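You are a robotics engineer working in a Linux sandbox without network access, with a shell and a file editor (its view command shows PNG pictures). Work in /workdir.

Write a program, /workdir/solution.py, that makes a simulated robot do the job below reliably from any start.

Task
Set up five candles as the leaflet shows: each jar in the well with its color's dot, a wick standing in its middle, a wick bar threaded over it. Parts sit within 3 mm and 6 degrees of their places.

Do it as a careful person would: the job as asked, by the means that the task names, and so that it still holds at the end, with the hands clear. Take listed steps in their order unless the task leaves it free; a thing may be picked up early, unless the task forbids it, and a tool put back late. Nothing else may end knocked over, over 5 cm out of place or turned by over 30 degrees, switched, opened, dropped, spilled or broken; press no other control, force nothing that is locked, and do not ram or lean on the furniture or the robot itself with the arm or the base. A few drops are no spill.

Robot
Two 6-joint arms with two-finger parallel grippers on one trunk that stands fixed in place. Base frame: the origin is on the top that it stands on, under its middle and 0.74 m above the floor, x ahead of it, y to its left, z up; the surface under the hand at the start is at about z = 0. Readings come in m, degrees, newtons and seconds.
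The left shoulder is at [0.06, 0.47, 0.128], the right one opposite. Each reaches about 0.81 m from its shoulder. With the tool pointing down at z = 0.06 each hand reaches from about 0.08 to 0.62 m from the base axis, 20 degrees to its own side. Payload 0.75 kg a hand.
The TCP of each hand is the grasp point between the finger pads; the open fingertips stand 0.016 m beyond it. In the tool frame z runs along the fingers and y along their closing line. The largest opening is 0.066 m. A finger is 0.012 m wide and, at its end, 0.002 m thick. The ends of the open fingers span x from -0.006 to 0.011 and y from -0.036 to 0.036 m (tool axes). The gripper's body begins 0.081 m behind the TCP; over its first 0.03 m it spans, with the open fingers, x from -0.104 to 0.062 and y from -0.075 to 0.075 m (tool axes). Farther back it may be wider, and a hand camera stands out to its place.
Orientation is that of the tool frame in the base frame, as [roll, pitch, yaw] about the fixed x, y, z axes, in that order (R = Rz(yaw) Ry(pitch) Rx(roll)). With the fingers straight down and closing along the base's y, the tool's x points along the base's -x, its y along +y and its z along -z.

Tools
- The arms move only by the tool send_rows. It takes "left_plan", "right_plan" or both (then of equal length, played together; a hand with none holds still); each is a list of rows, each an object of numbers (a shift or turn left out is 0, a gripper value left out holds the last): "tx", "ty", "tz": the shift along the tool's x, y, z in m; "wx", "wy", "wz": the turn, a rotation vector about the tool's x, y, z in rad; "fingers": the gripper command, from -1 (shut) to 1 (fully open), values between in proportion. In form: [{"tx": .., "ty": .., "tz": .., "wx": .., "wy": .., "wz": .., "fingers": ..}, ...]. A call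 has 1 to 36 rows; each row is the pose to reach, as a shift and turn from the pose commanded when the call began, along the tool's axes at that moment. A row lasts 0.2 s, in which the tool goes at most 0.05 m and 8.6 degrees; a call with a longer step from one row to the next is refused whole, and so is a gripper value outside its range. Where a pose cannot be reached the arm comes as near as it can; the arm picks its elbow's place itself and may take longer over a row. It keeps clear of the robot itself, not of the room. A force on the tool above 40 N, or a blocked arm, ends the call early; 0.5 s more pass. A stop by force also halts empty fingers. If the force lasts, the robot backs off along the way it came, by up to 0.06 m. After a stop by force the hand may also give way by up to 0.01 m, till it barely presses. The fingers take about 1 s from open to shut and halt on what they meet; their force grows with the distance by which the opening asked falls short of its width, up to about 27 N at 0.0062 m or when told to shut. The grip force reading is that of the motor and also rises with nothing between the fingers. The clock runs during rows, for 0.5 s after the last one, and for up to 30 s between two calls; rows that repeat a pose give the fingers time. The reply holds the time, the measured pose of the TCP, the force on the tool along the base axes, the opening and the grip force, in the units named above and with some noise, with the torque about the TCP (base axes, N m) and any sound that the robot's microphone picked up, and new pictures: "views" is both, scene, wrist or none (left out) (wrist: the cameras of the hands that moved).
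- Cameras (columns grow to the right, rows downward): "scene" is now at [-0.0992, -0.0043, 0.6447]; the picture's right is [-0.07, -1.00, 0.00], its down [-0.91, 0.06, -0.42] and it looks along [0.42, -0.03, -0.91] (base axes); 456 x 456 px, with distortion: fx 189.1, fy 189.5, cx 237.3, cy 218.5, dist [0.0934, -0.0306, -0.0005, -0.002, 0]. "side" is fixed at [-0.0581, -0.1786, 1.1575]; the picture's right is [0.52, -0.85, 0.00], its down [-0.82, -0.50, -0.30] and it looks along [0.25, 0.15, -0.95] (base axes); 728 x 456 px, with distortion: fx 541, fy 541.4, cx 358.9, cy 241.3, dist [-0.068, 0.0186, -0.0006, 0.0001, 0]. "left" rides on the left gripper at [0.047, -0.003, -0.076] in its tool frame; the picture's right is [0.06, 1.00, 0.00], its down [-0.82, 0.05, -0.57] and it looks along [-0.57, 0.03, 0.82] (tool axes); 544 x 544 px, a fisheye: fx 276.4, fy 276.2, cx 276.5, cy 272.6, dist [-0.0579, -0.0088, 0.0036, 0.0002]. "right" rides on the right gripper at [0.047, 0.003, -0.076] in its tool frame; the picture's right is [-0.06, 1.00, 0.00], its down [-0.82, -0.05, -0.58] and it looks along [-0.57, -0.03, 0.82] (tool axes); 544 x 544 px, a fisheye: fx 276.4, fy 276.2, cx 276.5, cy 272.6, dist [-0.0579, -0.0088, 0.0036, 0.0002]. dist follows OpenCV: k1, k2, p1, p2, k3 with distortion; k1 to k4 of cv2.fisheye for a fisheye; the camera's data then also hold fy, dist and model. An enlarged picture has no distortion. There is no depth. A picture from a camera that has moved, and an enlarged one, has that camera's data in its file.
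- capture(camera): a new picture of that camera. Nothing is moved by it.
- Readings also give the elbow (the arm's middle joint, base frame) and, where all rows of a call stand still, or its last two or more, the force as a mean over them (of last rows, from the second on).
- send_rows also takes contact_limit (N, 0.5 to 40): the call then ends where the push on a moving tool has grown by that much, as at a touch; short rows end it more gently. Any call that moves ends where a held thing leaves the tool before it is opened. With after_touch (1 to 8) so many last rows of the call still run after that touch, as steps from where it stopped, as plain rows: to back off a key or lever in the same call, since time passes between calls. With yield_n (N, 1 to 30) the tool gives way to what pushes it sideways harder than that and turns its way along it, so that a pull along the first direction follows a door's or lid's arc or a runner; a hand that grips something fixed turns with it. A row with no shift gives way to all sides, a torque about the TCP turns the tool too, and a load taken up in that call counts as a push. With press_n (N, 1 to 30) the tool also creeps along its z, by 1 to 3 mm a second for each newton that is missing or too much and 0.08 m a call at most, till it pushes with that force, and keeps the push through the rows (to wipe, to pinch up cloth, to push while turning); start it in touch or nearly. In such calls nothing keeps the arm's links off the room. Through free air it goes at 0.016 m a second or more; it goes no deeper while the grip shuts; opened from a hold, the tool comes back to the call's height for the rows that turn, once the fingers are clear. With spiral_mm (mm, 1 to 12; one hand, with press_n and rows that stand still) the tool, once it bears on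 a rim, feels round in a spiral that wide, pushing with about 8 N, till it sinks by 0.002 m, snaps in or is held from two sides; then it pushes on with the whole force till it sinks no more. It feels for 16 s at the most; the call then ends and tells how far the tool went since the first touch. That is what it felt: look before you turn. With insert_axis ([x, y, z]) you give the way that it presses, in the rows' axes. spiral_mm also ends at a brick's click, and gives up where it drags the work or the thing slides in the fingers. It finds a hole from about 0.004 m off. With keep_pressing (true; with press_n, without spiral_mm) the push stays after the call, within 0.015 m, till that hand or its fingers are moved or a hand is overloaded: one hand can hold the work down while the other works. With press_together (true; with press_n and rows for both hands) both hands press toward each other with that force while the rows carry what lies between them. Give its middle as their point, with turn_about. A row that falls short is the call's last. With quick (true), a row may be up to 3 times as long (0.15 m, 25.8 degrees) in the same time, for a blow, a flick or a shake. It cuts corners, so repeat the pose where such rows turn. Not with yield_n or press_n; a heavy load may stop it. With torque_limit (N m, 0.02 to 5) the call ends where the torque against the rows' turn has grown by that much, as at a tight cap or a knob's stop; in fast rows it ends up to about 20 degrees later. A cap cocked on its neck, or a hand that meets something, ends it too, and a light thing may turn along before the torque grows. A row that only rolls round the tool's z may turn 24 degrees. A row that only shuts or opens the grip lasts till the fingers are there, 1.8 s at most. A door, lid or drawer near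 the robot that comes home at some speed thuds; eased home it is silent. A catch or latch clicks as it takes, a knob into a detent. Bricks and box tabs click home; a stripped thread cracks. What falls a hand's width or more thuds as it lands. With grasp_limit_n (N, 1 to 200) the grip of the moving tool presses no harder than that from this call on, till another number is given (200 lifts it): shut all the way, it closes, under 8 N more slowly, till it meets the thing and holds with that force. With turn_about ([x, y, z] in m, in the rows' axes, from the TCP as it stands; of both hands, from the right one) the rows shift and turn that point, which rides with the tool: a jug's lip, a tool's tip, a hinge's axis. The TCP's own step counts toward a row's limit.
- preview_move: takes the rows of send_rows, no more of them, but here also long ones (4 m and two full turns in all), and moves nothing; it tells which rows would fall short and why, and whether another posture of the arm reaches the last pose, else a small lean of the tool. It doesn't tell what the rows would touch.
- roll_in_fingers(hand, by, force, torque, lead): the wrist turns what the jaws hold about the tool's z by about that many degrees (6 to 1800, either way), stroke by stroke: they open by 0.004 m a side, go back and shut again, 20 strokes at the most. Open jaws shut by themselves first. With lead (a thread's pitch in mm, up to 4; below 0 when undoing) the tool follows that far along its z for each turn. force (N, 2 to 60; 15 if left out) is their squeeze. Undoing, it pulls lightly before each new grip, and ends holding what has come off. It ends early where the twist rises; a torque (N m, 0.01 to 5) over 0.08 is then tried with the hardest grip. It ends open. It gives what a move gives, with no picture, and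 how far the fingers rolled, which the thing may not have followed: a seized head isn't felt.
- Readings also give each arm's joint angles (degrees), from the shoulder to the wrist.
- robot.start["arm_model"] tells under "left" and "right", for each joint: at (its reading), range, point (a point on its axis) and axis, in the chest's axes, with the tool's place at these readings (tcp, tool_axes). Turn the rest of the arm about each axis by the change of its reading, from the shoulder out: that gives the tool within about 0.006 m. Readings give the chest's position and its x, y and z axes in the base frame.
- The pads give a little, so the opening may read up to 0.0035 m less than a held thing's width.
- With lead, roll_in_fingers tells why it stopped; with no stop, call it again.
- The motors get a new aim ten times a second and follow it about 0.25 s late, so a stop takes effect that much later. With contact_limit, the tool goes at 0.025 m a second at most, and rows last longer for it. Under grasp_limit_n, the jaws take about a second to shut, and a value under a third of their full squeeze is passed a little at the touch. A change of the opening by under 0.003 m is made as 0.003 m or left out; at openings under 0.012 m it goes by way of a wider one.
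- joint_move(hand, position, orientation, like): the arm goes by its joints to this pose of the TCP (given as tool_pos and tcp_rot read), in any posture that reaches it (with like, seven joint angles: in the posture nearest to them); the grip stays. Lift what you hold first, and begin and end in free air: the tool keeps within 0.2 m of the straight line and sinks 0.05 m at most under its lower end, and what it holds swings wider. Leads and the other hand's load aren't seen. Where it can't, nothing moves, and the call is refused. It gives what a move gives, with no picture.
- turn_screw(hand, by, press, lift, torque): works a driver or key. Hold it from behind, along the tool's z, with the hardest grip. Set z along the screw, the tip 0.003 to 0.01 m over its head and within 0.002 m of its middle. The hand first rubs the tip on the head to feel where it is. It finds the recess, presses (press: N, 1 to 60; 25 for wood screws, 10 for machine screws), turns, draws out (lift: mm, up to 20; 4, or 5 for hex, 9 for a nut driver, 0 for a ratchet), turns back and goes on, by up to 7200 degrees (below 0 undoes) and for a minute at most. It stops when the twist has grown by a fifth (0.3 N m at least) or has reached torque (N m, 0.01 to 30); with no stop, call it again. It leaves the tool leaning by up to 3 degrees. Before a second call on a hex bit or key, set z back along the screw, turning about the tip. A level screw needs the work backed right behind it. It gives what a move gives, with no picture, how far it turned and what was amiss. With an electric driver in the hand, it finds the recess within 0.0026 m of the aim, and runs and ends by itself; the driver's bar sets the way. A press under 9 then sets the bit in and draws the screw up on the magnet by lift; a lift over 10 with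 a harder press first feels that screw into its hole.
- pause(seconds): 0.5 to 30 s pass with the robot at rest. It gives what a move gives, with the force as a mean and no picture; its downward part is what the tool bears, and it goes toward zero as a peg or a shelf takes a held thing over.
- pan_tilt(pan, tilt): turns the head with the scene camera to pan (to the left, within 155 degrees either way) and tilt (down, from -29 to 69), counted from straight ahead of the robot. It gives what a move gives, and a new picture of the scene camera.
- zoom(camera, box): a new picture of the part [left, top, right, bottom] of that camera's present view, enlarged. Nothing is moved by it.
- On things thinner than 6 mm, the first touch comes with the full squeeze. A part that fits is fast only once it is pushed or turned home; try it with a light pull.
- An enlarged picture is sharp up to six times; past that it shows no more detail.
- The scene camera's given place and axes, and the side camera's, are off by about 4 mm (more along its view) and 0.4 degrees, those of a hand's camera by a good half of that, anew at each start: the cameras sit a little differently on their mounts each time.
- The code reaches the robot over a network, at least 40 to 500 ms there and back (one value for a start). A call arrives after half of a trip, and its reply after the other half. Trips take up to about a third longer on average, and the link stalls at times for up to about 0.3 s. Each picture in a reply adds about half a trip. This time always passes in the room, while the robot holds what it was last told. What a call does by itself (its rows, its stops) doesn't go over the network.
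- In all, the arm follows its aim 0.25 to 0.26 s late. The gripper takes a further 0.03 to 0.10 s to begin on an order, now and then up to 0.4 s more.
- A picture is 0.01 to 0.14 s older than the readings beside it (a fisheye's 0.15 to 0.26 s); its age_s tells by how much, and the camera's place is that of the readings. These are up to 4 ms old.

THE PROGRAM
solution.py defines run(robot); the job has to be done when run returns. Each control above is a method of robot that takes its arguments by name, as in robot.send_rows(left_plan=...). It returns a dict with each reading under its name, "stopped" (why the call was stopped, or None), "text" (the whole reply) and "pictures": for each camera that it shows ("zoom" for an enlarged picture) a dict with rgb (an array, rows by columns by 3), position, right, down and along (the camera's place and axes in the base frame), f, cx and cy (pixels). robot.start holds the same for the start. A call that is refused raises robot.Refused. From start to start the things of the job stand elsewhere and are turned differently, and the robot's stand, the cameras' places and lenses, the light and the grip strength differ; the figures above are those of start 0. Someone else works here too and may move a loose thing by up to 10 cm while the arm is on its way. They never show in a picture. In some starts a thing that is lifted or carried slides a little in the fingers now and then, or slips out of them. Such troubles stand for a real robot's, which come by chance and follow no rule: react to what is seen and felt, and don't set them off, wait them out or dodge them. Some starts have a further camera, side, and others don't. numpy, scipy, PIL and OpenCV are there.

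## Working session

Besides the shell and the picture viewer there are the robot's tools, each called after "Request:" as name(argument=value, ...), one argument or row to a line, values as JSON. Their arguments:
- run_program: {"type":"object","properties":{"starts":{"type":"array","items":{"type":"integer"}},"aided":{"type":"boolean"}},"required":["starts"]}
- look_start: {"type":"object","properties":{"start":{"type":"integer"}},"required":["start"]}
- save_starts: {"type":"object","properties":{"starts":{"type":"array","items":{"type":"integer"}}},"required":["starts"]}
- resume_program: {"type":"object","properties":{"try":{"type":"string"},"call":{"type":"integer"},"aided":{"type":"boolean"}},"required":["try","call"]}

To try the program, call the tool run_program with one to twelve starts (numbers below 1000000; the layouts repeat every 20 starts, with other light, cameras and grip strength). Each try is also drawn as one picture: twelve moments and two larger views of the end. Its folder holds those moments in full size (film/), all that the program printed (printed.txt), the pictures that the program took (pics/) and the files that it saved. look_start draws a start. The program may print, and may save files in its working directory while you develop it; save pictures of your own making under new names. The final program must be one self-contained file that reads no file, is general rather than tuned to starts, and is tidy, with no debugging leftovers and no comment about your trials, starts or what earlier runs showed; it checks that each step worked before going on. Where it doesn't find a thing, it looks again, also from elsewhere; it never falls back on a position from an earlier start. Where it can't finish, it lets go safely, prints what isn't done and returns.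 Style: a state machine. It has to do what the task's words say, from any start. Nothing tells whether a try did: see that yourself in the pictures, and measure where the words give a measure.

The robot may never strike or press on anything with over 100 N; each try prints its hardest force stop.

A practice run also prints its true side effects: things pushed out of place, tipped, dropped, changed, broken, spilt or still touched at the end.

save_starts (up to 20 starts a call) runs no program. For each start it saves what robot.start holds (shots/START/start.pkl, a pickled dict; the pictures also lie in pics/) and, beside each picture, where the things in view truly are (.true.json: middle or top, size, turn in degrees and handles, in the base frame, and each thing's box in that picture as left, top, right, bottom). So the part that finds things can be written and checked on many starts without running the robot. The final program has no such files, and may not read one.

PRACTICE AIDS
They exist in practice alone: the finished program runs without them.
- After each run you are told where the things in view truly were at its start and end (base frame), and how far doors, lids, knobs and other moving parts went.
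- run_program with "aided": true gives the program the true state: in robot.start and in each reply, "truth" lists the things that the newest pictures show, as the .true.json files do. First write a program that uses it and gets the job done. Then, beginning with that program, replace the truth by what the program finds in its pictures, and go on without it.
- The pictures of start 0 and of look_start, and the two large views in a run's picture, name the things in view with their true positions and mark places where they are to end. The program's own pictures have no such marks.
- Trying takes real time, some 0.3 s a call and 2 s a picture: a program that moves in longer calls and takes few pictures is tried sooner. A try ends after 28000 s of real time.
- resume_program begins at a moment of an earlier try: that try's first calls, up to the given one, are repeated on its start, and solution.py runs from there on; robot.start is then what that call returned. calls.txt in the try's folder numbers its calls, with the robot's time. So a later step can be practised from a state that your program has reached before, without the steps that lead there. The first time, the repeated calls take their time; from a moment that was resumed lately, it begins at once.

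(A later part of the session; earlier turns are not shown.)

Request:
run_program(
  starts=[31,32,33,34,35,36,37,38,39,40,43,44],
  aided=true,
)

```text
start 31: the program ran to its end; ended at 826 s after 531 calls; force stops 0; side effects: none; picture: runs/026_start31/film.png
truly, at the start (base frame, m): red candle jar middle [0.259, -0.5, 0.031], turned -47.0 degrees; waxed wick middle [0.365, -0.265, 0.051], turned -89.0 degrees; wick bar middle [0.518, 0.078, 0.008], turned 23.0 degrees; yellow candle jar middle [0.321, -0.625, 0.031], turned 64.0 degrees; waxed wick middle [0.365, -0.305, 0.051], turned -89.0 degrees; wick bar middle [0.436, -0.123, 0.008], turned 148.0 degrees; green candle jar middle [0.22, 0.094, 0.031], turned 111.0 degrees; waxed wick middle [0.366, -0.345, 0.051], turned -89.0 degrees; wick bar middle [0.359, -0.091, 0.008], turned 78.0 degrees; blue candle jar middle [0.316, 0.079, 0.031], turned -64.0 degrees; waxed wick middle [0.367, -0.385, 0.051], turned -89.0 degrees; wick bar middle [0.528, -0.085, 0.008], turned -149.0 degrees; purple candle jar middle [0.267, 0.241, 0.031], turned 169.0 degrees; waxed wick middle [0.368, -0.425, 0.051], turned -89.0 degrees; wick bar middle [0.469, -0.212, 0.008], turned -23.0 degrees; purple mosaic tile middle [0.374, 0.508, 0.008], turned 110.0 degrees
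truly, at the end (base frame, m): red candle jar middle [0.261, -0.037, 0.04], turned 24.0 degrees; waxed wick middle [0.261, -0.037, 0.061], turned -104.0 degrees; wick bar middle [0.261, -0.362, 0.074], turned -180.0 degrees; yellow candle jar middle [0.261, -0.118, 0.04], turned 154.0 degrees; waxed wick middle [0.26, -0.117, 0.061], turned -133.0 degrees; wick bar middle [0.261, -0.118, 0.074], turned -180.0 degrees; green candle jar middle [0.261, -0.2, 0.04], turned 97.0 degrees; waxed wick middle [0.261, -0.2, 0.061], turned -104.0 degrees; wick bar middle [0.261, -0.28, 0.074], turned 0.0 degrees; blue candle jar middle [0.261, -0.281, 0.04], turned -80.0 degrees; waxed wick middle [0.26, -0.282, 0.061], turned -104.0 degrees; wick bar middle [0.261, -0.199, 0.074], turned 180.0 degrees; purple candle jar middle [0.26, -0.363, 0.04], turned 93.0 degrees; waxed wick middle [0.26, -0.363, 0.061], turned -61.0 degrees; wick bar middle [0.26, -0.036, 0.074], turned 0.0 degrees; blue mosaic tile middle [0.26, 0.5, 0.008], turned -10.0 degrees
All five candles are set up.

start 32: the program ran to its end; ended at 1103 s after 719 calls; force stops 0; side effects: none; picture: runs/026_start32/film.png
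truly, at the start (base frame, m): red candle jar middle [0.356, -0.431, 0.031], turned -41.0 degrees; waxed wick middle [0.348, -0.167, 0.051], turned -85.0 degrees; wick bar middle [0.386, 0.1, 0.008], turned 10.0 degrees; yellow candle jar middle [0.212, -0.561, 0.031], turned -36.0 degrees; waxed wick middle [0.352, -0.207, 0.051], turned -85.0 degrees; wick bar middle [0.478, 0.034, 0.008], turned -174.0 degrees; green candle jar middle [0.145, 0.13, 0.031], turned -85.0 degrees; waxed wick middle [0.356, -0.247, 0.051], turned -85.0 degrees; wick bar middle [0.426, -0.097, 0.008], turned 32.0 degrees; blue candle jar middle [0.365, 0.21, 0.031], turned -66.0 degrees; waxed wick middle [0.36, -0.287, 0.051], turned -85.0 degrees; wick bar middle [0.478, -0.016, 0.008], turned 21.0 degrees; purple candle jar middle [0.398, 0.365, 0.031], turned 87.0 degrees; waxed wick middle [0.363, -0.326, 0.051], turned -85.0 degrees; wick bar middle [0.555, 0.109, 0.008], turned -60.0 degrees; pouring slate middle [0.254, -0.1, 0.009], turned -90.0 degrees
truly, at the end (base frame, m): red candle jar middle [0.26, 0.065, 0.04], turned 33.0 degrees; waxed wick middle [0.259, -0.017, 0.061], turned -104.0 degrees; wick bar middle [0.261, 0.064, 0.074], turned 0.0 degrees; yellow candle jar middle [0.26, -0.017, 0.04], turned 54.0 degrees; waxed wick middle [0.26, -0.099, 0.061], turned -103.0 degrees; wick bar middle [0.259, -0.181, 0.074], turned 180.0 degrees; green candle jar middle [0.26, -0.099, 0.04], turned -100.0 degrees; waxed wick middle [0.259, -0.182, 0.061], turned -107.0 degrees; wick bar middle [0.26, -0.016, 0.074], turned 0.0 degrees; blue candle jar middle [0.259, -0.182, 0.04], turned -145.0 degrees; waxed wick middle [0.26, -0.264, 0.061], turned -76.0 degrees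; wick bar middle [0.261, -0.098, 0.074], turned 0.0 degrees; purple candle jar middle [0.26, -0.264, 0.04], turned -18.0 degrees; waxed wick middle [0.261, 0.065, 0.061], turned -89.0 degrees; wick bar middle [0.262, -0.264, 0.074], turned 179.0 degrees; red mosaic tile middle [0.257, 0.5, 0.008], turned -65.0 degrees
insert_wick: the wick does not come to the middle of its jar
All five candles are set up.

start 33: the program ran to its end; ended at 1387 s after 837 calls; force stops 0; side effects: none; picture: runs/026_start33/film.png
truly, at the start (base frame, m): red candle jar middle [0.169, -0.37, 0.031], turned -140.0 degrees; waxed wick middle [0.358, -0.151, 0.051], turned -92.0 degrees; wick bar middle [0.485, 0.072, 0.008], turned -107.0 degrees; yellow candle jar middle [0.405, -0.48, 0.031], turned -13.0 degrees; waxed wick middle [0.357, -0.191, 0.051], turned -92.0 degrees; wick bar middle [0.463, -0.166, 0.008], turned -66.0 degrees; green candle jar middle [0.119, 0.139, 0.031], turned -58.0 degrees; waxed wick middle [0.355, -0.231, 0.051], turned -92.0 degrees; wick bar middle [0.328, 0.213, 0.008], turned -175.0 degrees; blue candle jar middle [0.525, 0.253, 0.031], turned -111.0 degrees; waxed wick middle [0.354, -0.271, 0.051], turned -92.0 degrees; wick bar middle [0.414, -0.023, 0.008], turned 173.0 degrees; purple candle jar middle [0.245, 0.32, 0.031], turned 109.0 degrees; waxed wick middle [0.352, -0.311, 0.051], turned -92.0 degrees; wick bar middle [0.41, 0.179, 0.008], turned 121.0 degrees; leaflet middle [0.607, -0.415, 0.133], turned -90.0 degrees
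truly, at the end (base frame, m): red candle jar middle [0.261, 0.063, 0.04], turned 96.0 degrees; waxed wick middle [0.26, -0.017, 0.061], turned -134.0 degrees; wick bar middle [0.26, -0.181, 0.074], turned 180.0 degrees; yellow candle jar middle [0.26, -0.017, 0.04], turned 46.0 degrees; waxed wick middle [0.26, -0.1, 0.061], turned -104.0 degrees; wick bar middle [0.26, -0.016, 0.074], turned 180.0 degrees; green candle jar middle [0.26, -0.1, 0.04], turned -88.0 degrees; waxed wick middle [0.259, -0.182, 0.061], turned -104.0 degrees; wick bar middle [0.261, -0.263, 0.074], turned 0.0 degrees; blue candle jar middle [0.259, -0.181, 0.04], turned -156.0 degrees; waxed wick middle [0.26, -0.263, 0.061], turned -74.0 degrees; wick bar middle [0.26, -0.099, 0.074], turned -180.0 degrees; purple candle jar middle [0.26, -0.263, 0.04], turned 34.0 degrees; waxed wick middle [0.261, 0.063, 0.061], turned -31.0 degrees; wick bar middle [0.26, 0.063, 0.074], turned -180.0 degrees; red mosaic tile middle [0.257, 0.5, 0.008], turned -65.0 degrees
take: out of reach
check: the red jar is not in its place
check: the wick is not in its place
All five candles are set up.

start 34: the program ran to its end; ended at 1151 s after 666 calls; force stops 0; side effects: none; picture: runs/026_start34/film.png
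truly, at the start (base frame, m): red candle jar middle [0.255, -0.567, 0.031], turned 92.0 degrees; waxed wick middle [0.347, -0.254, 0.051], turned -102.0 degrees; wick bar middle [0.374, 0.212, 0.008], turned -141.0 degrees; yellow candle jar middle [0.226, -0.479, 0.031], turned 160.0 degrees; waxed wick middle [0.339, -0.293, 0.051], turned -102.0 degrees; wick bar middle [0.429, -0.178, 0.008], turned -30.0 degrees; green candle jar middle [0.276, 0.144, 0.031], turned -49.0 degrees; waxed wick middle [0.331, -0.332, 0.051], turned -102.0 degrees; wick bar middle [0.393, 0.133, 0.008], turned -36.0 degrees; blue candle jar middle [0.314, -0.028, 0.031], turned -113.0 degrees; waxed wick middle [0.323, -0.371, 0.051], turned -102.0 degrees; wick bar middle [0.327, -0.1, 0.008], turned -4.0 degrees; purple candle jar middle [0.157, 0.286, 0.031], turned 7.0 degrees; waxed wick middle [0.315, -0.41, 0.051], turned -102.0 degrees; wick bar middle [0.419, -0.011, 0.008], turned -92.0 degrees; wick holder middle [0.331, -0.332, 0.006], turned -102.0 degrees
truly, at the end (base frame, m): red candle jar middle [0.21, 0.015, 0.04], turned -164.0 degrees; waxed wick middle [0.21, -0.067, 0.061], turned -89.0 degrees; wick bar middle [0.21, -0.313, 0.074], turned 0.0 degrees; yellow candle jar middle [0.21, -0.067, 0.04], turned -124.0 degrees; waxed wick middle [0.211, -0.15, 0.061], turned -104.0 degrees; wick bar middle [0.211, -0.148, 0.074], turned 0.0 degrees; green candle jar middle [0.211, -0.149, 0.04], turned -65.0 degrees; waxed wick middle [0.21, -0.232, 0.061], turned -104.0 degrees; wick bar middle [0.212, 0.014, 0.074], turned 0.0 degrees; blue candle jar middle [0.211, -0.231, 0.04], turned -114.0 degrees; waxed wick middle [0.209, -0.313, 0.061], turned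 -74.0 degrees; wick bar middle [0.209, -0.066, 0.074], turned 0.0 degrees; purple candle jar middle [0.209, -0.314, 0.04], turned -8.0 degrees; waxed wick middle [0.211, 0.015, 0.061], turned -76.0 degrees; wick bar middle [0.211, -0.231, 0.074], turned -180.0 degrees; blue mosaic tile middle [0.21, 0.55, 0.008], turned -10.0 degrees
insert_wick: the wick does not come to the middle of its jar
check: the bar is not in its place
All five candles are set up.

start 35: the program ran to its end; ended at 1032 s after 562 calls; force stops 0; side effects: none; picture: runs/026_start35/film.png
truly, at the start (base frame, m): red candle jar middle [0.42, -0.541, 0.031], turned 44.0 degrees; waxed wick middle [0.414, -0.208, 0.051], turned -107.0 degrees; wick bar middle [0.461, 0.183, 0.008], turned -61.0 degrees; yellow candle jar middle [0.323, -0.472, 0.031], turned -17.0 degrees; waxed wick middle [0.403, -0.246, 0.051], turned -107.0 degrees; wick bar middle [0.443, 0.028, 0.008], turned -154.0 degrees; green candle jar middle [0.368, 0.302, 0.031], turned 116.0 degrees; waxed wick middle [0.391, -0.284, 0.051], turned -107.0 degrees; wick bar middle [0.415, 0.107, 0.008], turned 21.0 degrees; blue candle jar middle [0.337, 0.186, 0.031], turned -113.0 degrees; waxed wick middle [0.379, -0.323, 0.051], turned -107.0 degrees; wick bar middle [0.395, -0.044, 0.008], turned -17.0 degrees; purple candle jar middle [0.127, 0.228, 0.031], turned -49.0 degrees; waxed wick middle [0.368, -0.361, 0.051], turned -107.0 degrees; wick bar middle [0.399, -0.129, 0.008], turned -148.0 degrees; wick holder middle [0.391, -0.284, 0.006], turned -107.0 degrees
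truly, at the end (base frame, m): red candle jar middle [0.26, 0.065, 0.04], turned 133.0 degrees; waxed wick middle [0.26, -0.018, 0.061], turned -104.0 degrees; wick bar middle [0.26, 0.065, 0.074], turned -1.0 degrees; yellow candle jar middle [0.26, -0.018, 0.04], turned 43.0 degrees; waxed wick middle [0.26, -0.101, 0.061], turned -104.0 degrees; wick bar middle [0.262, -0.181, 0.074], turned -180.0 degrees; green candle jar middle [0.26, -0.1, 0.04], turned 71.0 degrees; waxed wick middle [0.261, -0.182, 0.061], turned -104.0 degrees; wick bar middle [0.261, -0.263, 0.074], turned -180.0 degrees; blue candle jar middle [0.261, -0.181, 0.04], turned -144.0 degrees; waxed wick middle [0.261, -0.264, 0.061], turned -89.0 degrees; wick bar middle [0.26, -0.1, 0.074], turned 0.0 degrees; purple candle jar middle [0.261, -0.264, 0.04], turned -95.0 degrees; waxed wick middle [0.26, 0.065, 0.061], turned -78.0 degrees; wick bar middle [0.262, -0.017, 0.074], turned -180.0 degrees; red mosaic tile middle [0.257, 0.5, 0.008], turned -65.0 degrees
All five candles are set up.

start 36: the program ran to its end; ended at 1874 s after 938 calls; force stops 0; side effects: none; picture: runs/026_start36/film.png
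truly, at the start (base frame, m): red candle jar middle [0.279, -0.425, 0.031], turned -51.0 degrees; waxed wick middle [0.37, -0.258, 0.051], turned -75.0 degrees; wick bar middle [0.387, 0.117, 0.008], turned -102.0 degrees; yellow candle jar middle [0.347, -0.51, 0.031], turned -176.0 degrees; waxed wick middle [0.381, -0.296, 0.051], turned -75.0 degrees; wick bar middle [0.453, -0.173, 0.008], turned -19.0 degrees; green candle jar middle [0.264, 0.136, 0.031], turned 93.0 degrees; waxed wick middle [0.392, -0.335, 0.051], turned -75.0 degrees; wick bar middle [0.348, -0.131, 0.008], turned 65.0 degrees; blue candle jar middle [0.147, 0.16, 0.031], turned -88.0 degrees; waxed wick middle [0.402, -0.374, 0.051], turned -75.0 degrees; wick bar middle [0.388, -0.063, 0.008], turned 4.0 degrees; purple candle jar middle [0.467, 0.304, 0.031], turned 48.0 degrees; waxed wick middle [0.413, -0.412, 0.051], turned -75.0 degrees; wick bar middle [0.378, 0.023, 0.008], turned 107.0 degrees; pouring slate middle [0.254, -0.15, 0.009], turned -90.0 degrees
truly, at the end (base frame, m): red candle jar middle [0.26, 0.015, 0.04], turned -7.0 degrees; waxed wick middle [0.261, 0.015, 0.061], turned -104.0 degrees; wick bar middle [0.261, -0.23, 0.074], turned 1.0 degrees; yellow candle jar middle [0.26, -0.068, 0.04], turned -96.0 degrees; waxed wick middle [0.26, -0.067, 0.061], turned -91.0 degrees; wick bar middle [0.261, -0.068, 0.074], turned 0.0 degrees; green candle jar middle [0.26, -0.15, 0.04], turned 93.0 degrees; waxed wick middle [0.269, -0.22, 0.06], turned -44.0 degrees; wick bar middle [0.348, -0.131, 0.008], turned 65.0 degrees; blue candle jar middle [0.26, -0.231, 0.04], turned -117.0 degrees; waxed wick middle [0.261, -0.231, 0.061], turned -12.0 degrees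; wick bar middle [0.261, -0.15, 0.074], turned 0.0 degrees; purple candle jar middle [0.261, -0.314, 0.04], turned -54.0 degrees; waxed wick middle [0.261, -0.15, 0.061], turned 30.0 degrees; wick bar middle [0.261, 0.015, 0.074], turned -180.0 degrees; blue mosaic tile middle [0.26, 0.55, 0.008], turned -10.0 degrees
check: the green jar is not in its place
check: the purple jar is not in its place
thread_bar: the wick does not stand in its place
thread_bar: the wick does not stand in its place
Not done, counted from the left: jar 5, wick 5, bar 5

start 37: the program ran to its end; ended at 1213 s after 658 calls; force stops 0; side effects: none; picture: runs/026_start37/film.png
truly, at the start (base frame, m): red candle jar middle [0.392, -0.522, 0.031], turned -73.0 degrees; waxed wick middle [0.384, -0.254, 0.051], turned -75.0 degrees; wick bar middle [0.368, 0.043, 0.008], turned 92.0 degrees; yellow candle jar middle [0.199, -0.438, 0.031], turned -53.0 degrees; waxed wick middle [0.394, -0.292, 0.051], turned -75.0 degrees; wick bar middle [0.504, 0.036, 0.008], turned 20.0 degrees; green candle jar middle [0.256, 0.172, 0.031], turned 2.0 degrees; waxed wick middle [0.405, -0.331, 0.051], turned -75.0 degrees; wick bar middle [0.418, -0.054, 0.008], turned 6.0 degrees; blue candle jar middle [0.121, 0.028, 0.031], turned -73.0 degrees; waxed wick middle [0.415, -0.369, 0.051], turned -75.0 degrees; wick bar middle [0.399, -0.102, 0.008], turned 4.0 degrees; purple candle jar middle [0.342, 0.26, 0.031], turned 43.0 degrees; waxed wick middle [0.426, -0.408, 0.051], turned -75.0 degrees; wick bar middle [0.434, -0.16, 0.008], turned -155.0 degrees; leaflet middle [0.581, -0.453, 0.133], turned -90.0 degrees
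truly, at the end (base frame, m): red candle jar middle [0.261, 0.015, 0.04], turned 3.0 degrees; waxed wick middle [0.261, 0.014, 0.061], turned -104.0 degrees; wick bar middle [0.262, 0.014, 0.074], turned -180.0 degrees; yellow candle jar middle [0.26, -0.067, 0.04], turned -158.0 degrees; waxed wick middle [0.26, -0.067, 0.061], turned -91.0 degrees; wick bar middle [0.262, -0.313, 0.074], turned 0.0 degrees; green candle jar middle [0.26, -0.151, 0.04], turned -15.0 degrees; waxed wick middle [0.26, -0.151, 0.061], turned -92.0 degrees; wick bar middle [0.261, -0.231, 0.074], turned -1.0 degrees; blue candle jar middle [0.26, -0.232, 0.04], turned -59.0 degrees; waxed wick middle [0.26, -0.313, 0.061], turned -44.0 degrees; wick bar middle [0.26, -0.151, 0.074], turned -1.0 degrees; purple candle jar middle [0.261, -0.313, 0.04], turned -46.0 degrees; waxed wick middle [0.26, -0.232, 0.061], turned 29.0 degrees; wick bar middle [0.26, -0.068, 0.074], turned 180.0 degrees; red mosaic tile middle [0.257, 0.45, 0.008], turned -65.0 degrees
take: out of reach
take: out of reach
check: the green jar is not in its place
All five candles are set up.

start 38: the program ran to its end; ended at 1029 s after 615 calls; force stops 0; side effects: none; picture: runs/026_start38/film.png
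truly, at the start (base frame, m): red candle jar middle [0.401, -0.403, 0.031], turned -107.0 degrees; waxed wick middle [0.376, -0.167, 0.051], turned -100.0 degrees; wick bar middle [0.377, 0.131, 0.008], turned -5.0 degrees; yellow candle jar middle [0.313, -0.493, 0.031], turned 120.0 degrees; waxed wick middle [0.369, -0.206, 0.051], turned -100.0 degrees; wick bar middle [0.434, 0.05, 0.008], turned -163.0 degrees; green candle jar middle [0.143, 0.322, 0.031], turned -22.0 degrees; waxed wick middle [0.363, -0.246, 0.051], turned -100.0 degrees; wick bar middle [0.187, 0.178, 0.008], turned -8.0 degrees; blue candle jar middle [0.066, 0.12, 0.031], turned 64.0 degrees; waxed wick middle [0.356, -0.285, 0.051], turned -100.0 degrees; wick bar middle [0.474, -0.115, 0.008], turned 45.0 degrees; purple candle jar middle [0.388, 0.305, 0.031], turned 19.0 degrees; waxed wick middle [0.35, -0.325, 0.051], turned -100.0 degrees; wick bar middle [0.368, -0.064, 0.008], turned -129.0 degrees; pouring slate middle [0.204, -0.1, 0.009], turned -90.0 degrees
truly, at the end (base frame, m): red candle jar middle [0.21, 0.065, 0.04], turned -62.0 degrees; waxed wick middle [0.209, -0.018, 0.061], turned -89.0 degrees; wick bar middle [0.211, 0.064, 0.074], turned 0.0 degrees; yellow candle jar middle [0.209, -0.018, 0.04], turned -165.0 degrees; waxed wick middle [0.21, -0.101, 0.061], turned -89.0 degrees; wick bar middle [0.213, -0.182, 0.074], turned -180.0 degrees; green candle jar middle [0.209, -0.1, 0.04], turned -67.0 degrees; waxed wick middle [0.212, -0.182, 0.061], turned -104.0 degrees; wick bar middle [0.212, -0.264, 0.074], turned 180.0 degrees; blue candle jar middle [0.211, -0.182, 0.04], turned -13.0 degrees; waxed wick middle [0.211, -0.265, 0.061], turned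 -75.0 degrees; wick bar middle [0.21, -0.101, 0.074], turned -1.0 degrees; purple candle jar middle [0.211, -0.264, 0.04], turned -15.0 degrees; wick bar middle [0.208, -0.018, 0.074], turned 180.0 degrees; red mosaic tile middle [0.207, 0.5, 0.008], turned -65.0 degrees; white mosaic tile middle [0.31, 0.5, 0.008], turned -105.0 degrees
All five candles are set up.

start 39: the program ran to its end; ended at 1476 s after 862 calls; force stops 0; side effects: none; picture: runs/026_start39/film.png
truly, at the start (base frame, m): red candle jar middle [0.083, -0.309, 0.031], turned -136.0 degrees; waxed wick middle [0.336, -0.146, 0.051], turned -80.0 degrees; wick bar middle [0.304, 0.194, 0.008], turned 43.0 degrees; yellow candle jar middle [0.247, -0.451, 0.031], turned 72.0 degrees; waxed wick middle [0.343, -0.185, 0.051], turned -80.0 degrees; wick bar middle [0.511, 0.17, 0.008], turned 105.0 degrees; green candle jar middle [0.152, 0.255, 0.031], turned -128.0 degrees; waxed wick middle [0.35, -0.225, 0.051], turned -80.0 degrees; wick bar middle [0.316, 0.074, 0.008], turned -20.0 degrees; blue candle jar middle [0.252, 0.324, 0.031], turned 113.0 degrees; waxed wick middle [0.357, -0.264, 0.051], turned -80.0 degrees; wick bar middle [0.335, -0.004, 0.008], turned 4.0 degrees; purple candle jar middle [0.343, 0.364, 0.031], turned -108.0 degrees; waxed wick middle [0.363, -0.303, 0.051], turned -80.0 degrees; wick bar middle [0.326, -0.056, 0.008], turned 1.0 degrees; wick holder middle [0.35, -0.225, 0.006], turned -80.0 degrees
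truly, at the end (base frame, m): red candle jar middle [0.21, 0.065, 0.04], turned -166.0 degrees; waxed wick middle [0.209, -0.018, 0.061], turned -89.0 degrees; wick bar middle [0.21, -0.262, 0.074], turned 0.0 degrees; yellow candle jar middle [0.21, -0.017, 0.04], turned 147.0 degrees; waxed wick middle [0.209, -0.101, 0.061], turned -104.0 degrees; wick bar middle [0.21, -0.019, 0.074], turned 180.0 degrees; green candle jar middle [0.209, -0.1, 0.04], turned -144.0 degrees; waxed wick middle [0.21, -0.182, 0.061], turned -104.0 degrees; wick bar middle [0.21, 0.064, 0.074], turned 0.0 degrees; blue candle jar middle [0.21, -0.182, 0.04], turned 31.0 degrees; waxed wick middle [0.21, -0.264, 0.061], turned -59.0 degrees; wick bar middle [0.21, -0.181, 0.074], turned 0.0 degrees; purple candle jar middle [0.21, -0.264, 0.04], turned -107.0 degrees; waxed wick middle [0.21, 0.065, 0.061], turned -77.0 degrees; wick bar middle [0.209, -0.1, 0.074], turned -1.0 degrees; red mosaic tile middle [0.207, 0.5, 0.008], turned -65.0 degrees
insert_jar: out of reach
check: the bar is not in its place
check: the bar is not in its place
Not done, counted from the left: wick 1, bar 1

start 40: the program ran to its end; ended at 1277 s after 832 calls; force stops 0; side effects: none; picture: runs/026_start40/film.png
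truly, at the start (base frame, m): red candle jar middle [0.394, -0.389, 0.031], turned 82.0 degrees; waxed wick middle [0.314, -0.097, 0.051], turned -86.0 degrees; wick bar middle [0.412, -0.128, 0.008], turned -133.0 degrees; yellow candle jar middle [0.334, -0.512, 0.031], turned 169.0 degrees; waxed wick middle [0.317, -0.137, 0.051], turned -86.0 degrees; wick bar middle [0.022, 0.228, 0.008], turned 32.0 degrees; green candle jar middle [0.16, 0.364, 0.031], turned -16.0 degrees; waxed wick middle [0.32, -0.177, 0.051], turned -86.0 degrees; wick bar middle [0.304, 0.117, 0.008], turned 100.0 degrees; blue candle jar middle [0.253, 0.213, 0.031], turned -61.0 degrees; waxed wick middle [0.323, -0.216, 0.051], turned -86.0 degrees; wick bar middle [0.379, 0.242, 0.008], turned 27.0 degrees; purple candle jar middle [0.437, 0.342, 0.031], turned 29.0 degrees; waxed wick middle [0.326, -0.256, 0.051], turned -86.0 degrees; wick bar middle [0.403, 0.029, 0.008], turned -59.0 degrees; leaflet middle [0.553, -0.418, 0.133], turned -92.0 degrees
truly, at the end (base frame, m): red candle jar middle [0.21, 0.115, 0.04], turned 143.0 degrees; waxed wick middle [0.21, 0.115, 0.061], turned -76.0 degrees; wick bar middle [0.211, -0.049, 0.074], turned -180.0 degrees; yellow candle jar middle [0.211, 0.031, 0.04], turned -99.0 degrees; waxed wick middle [0.21, -0.05, 0.061], turned -89.0 degrees; wick bar middle [0.211, 0.115, 0.074], turned 180.0 degrees; green candle jar middle [0.21, -0.049, 0.04], turned -16.0 degrees; waxed wick middle [0.21, -0.133, 0.061], turned -104.0 degrees; wick bar middle [0.211, -0.214, 0.074], turned 0.0 degrees; blue candle jar middle [0.21, -0.132, 0.04], turned -90.0 degrees; waxed wick middle [0.211, -0.213, 0.061], turned -75.0 degrees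; wick bar middle [0.211, -0.132, 0.074], turned -180.0 degrees; purple candle jar middle [0.211, -0.214, 0.04], turned -16.0 degrees; waxed wick middle [0.21, 0.031, 0.061], turned -104.0 degrees; wick bar middle [0.21, 0.032, 0.074], turned 0.0 degrees; red mosaic tile middle [0.207, 0.55, 0.008], turned -65.0 degrees
take: out of reach
insert_wick: the wick does not come to the middle of its jar
All five candles are set up.

start 43: the program ran to its end; ended at 1483 s after 991 calls; force stops 0; side effects: none; picture: runs/026_start43/film.png
truly, at the start (base frame, m): red candle jar middle [0.232, -0.497, 0.031], turned -131.0 degrees; waxed wick middle [0.309, -0.106, 0.051], turned -87.0 degrees; wick bar middle [0.32, 0.148, 0.008], turned 13.0 degrees; yellow candle jar middle [0.211, -0.403, 0.031], turned -156.0 degrees; waxed wick middle [0.311, -0.146, 0.051], turned -87.0 degrees; wick bar middle [0.337, 0.097, 0.008], turned -2.0 degrees; green candle jar middle [0.397, 0.324, 0.031], turned 162.0 degrees; waxed wick middle [0.313, -0.186, 0.051], turned -87.0 degrees; wick bar middle [0.465, 0.095, 0.008], turned 125.0 degrees; blue candle jar middle [0.194, 0.263, 0.031], turned -74.0 degrees; waxed wick middle [0.315, -0.225, 0.051], turned -87.0 degrees; wick bar middle [0.289, 0.016, 0.008], turned 93.0 degrees; purple candle jar middle [0.304, 0.353, 0.031], turned -128.0 degrees; waxed wick middle [0.317, -0.265, 0.051], turned -87.0 degrees; wick bar middle [0.415, -0.061, 0.008], turned -47.0 degrees; wick holder middle [0.313, -0.186, 0.006], turned -87.0 degrees
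truly, at the end (base frame, m): red candle jar middle [0.21, 0.114, 0.04], turned 29.0 degrees; waxed wick middle [0.211, -0.05, 0.061], turned -90.0 degrees; wick bar middle [0.21, -0.133, 0.074], turned -180.0 degrees; yellow candle jar middle [0.21, 0.033, 0.04], turned -111.0 degrees; waxed wick middle [0.21, -0.132, 0.061], turned -104.0 degrees; wick bar middle [0.21, 0.033, 0.074], turned 0.0 degrees; green candle jar middle [0.211, -0.049, 0.04], turned 89.0 degrees; waxed wick middle [0.21, -0.214, 0.061], turned -91.0 degrees; wick bar middle [0.21, 0.113, 0.074], turned 180.0 degrees; blue candle jar middle [0.21, -0.133, 0.04], turned -89.0 degrees; waxed wick middle [0.21, 0.033, 0.061], turned -76.0 degrees; wick bar middle [0.211, -0.213, 0.074], turned 0.0 degrees; purple candle jar middle [0.21, -0.214, 0.04], turned 142.0 degrees; waxed wick middle [0.211, 0.114, 0.061], turned -76.0 degrees; wick bar middle [0.212, -0.049, 0.074], turned -180.0 degrees; red mosaic tile middle [0.207, 0.55, 0.008], turned -65.0 degrees
insert_jar: the jar does not go into its well
insert_jar: the jar does not go into its well
check: the wick is not in its place
insert_wick: the wick does not come to the middle of its jar
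All five candles are set up.

start 44: the program ran to its end; ended at 1710 s after 941 calls; force stops 0; side effects: none; picture: runs/026_start44/film.png
truly, at the start (base frame, m): red candle jar middle [0.241, -0.466, 0.031], turned -97.0 degrees; waxed wick middle [0.421, -0.275, 0.051], turned -98.0 degrees; wick bar middle [0.437, -0.054, 0.008], turned -4.0 degrees; yellow candle jar middle [0.316, -0.585, 0.031], turned 100.0 degrees; waxed wick middle [0.416, -0.314, 0.051], turned -98.0 degrees; wick bar middle [0.234, 0.119, 0.008], turned -29.0 degrees; green candle jar middle [0.13, 0.122, 0.031], turned 96.0 degrees; waxed wick middle [0.41, -0.354, 0.051], turned -98.0 degrees; wick bar middle [0.283, 0.205, 0.008], turned -162.0 degrees; blue candle jar middle [0.334, 0.105, 0.031], turned 160.0 degrees; waxed wick middle [0.404, -0.394, 0.051], turned -98.0 degrees; wick bar middle [0.388, -0.142, 0.008], turned 67.0 degrees; purple candle jar middle [0.394, 0.217, 0.031], turned 111.0 degrees; waxed wick middle [0.398, -0.433, 0.051], turned -98.0 degrees; wick bar middle [0.341, -0.153, 0.008], turned 89.0 degrees; wick holder middle [0.41, -0.354, 0.006], turned -98.0 degrees
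truly, at the end (base frame, m): red candle jar middle [0.261, -0.036, 0.04], turned -38.0 degrees; waxed wick middle [0.261, -0.036, 0.061], turned -104.0 degrees; wick bar middle [0.26, -0.036, 0.074], turned 0.0 degrees; yellow candle jar middle [0.26, -0.117, 0.04], turned -168.0 degrees; waxed wick middle [0.26, -0.116, 0.061], turned -104.0 degrees; wick bar middle [0.261, -0.199, 0.074], turned -180.0 degrees; green candle jar middle [0.261, -0.2, 0.04], turned 65.0 degrees; waxed wick middle [0.261, -0.199, 0.061], turned -104.0 degrees; wick bar middle [0.26, -0.282, 0.074], turned 0.0 degrees; blue candle jar middle [0.26, -0.282, 0.04], turned 143.0 degrees; waxed wick middle [0.259, -0.364, 0.061], turned -135.0 degrees; wick bar middle [0.261, -0.117, 0.074], turned 0.0 degrees; purple candle jar middle [0.26, -0.364, 0.04], turned 36.0 degrees; waxed wick middle [0.26, -0.282, 0.061], turned -33.0 degrees; wick bar middle [0.26, -0.364, 0.074], turned 0.0 degrees; blue mosaic tile middle [0.26, 0.5, 0.008], turned -10.0 degrees
insert_wick: the wick does not come to the middle of its jar
insert_wick: the wick does not come to the middle of its jar
insert_wick: the wick does not come to the middle of its jar
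insert_wick: the wick does not come to the middle of its jar
All five candles are set up.
```

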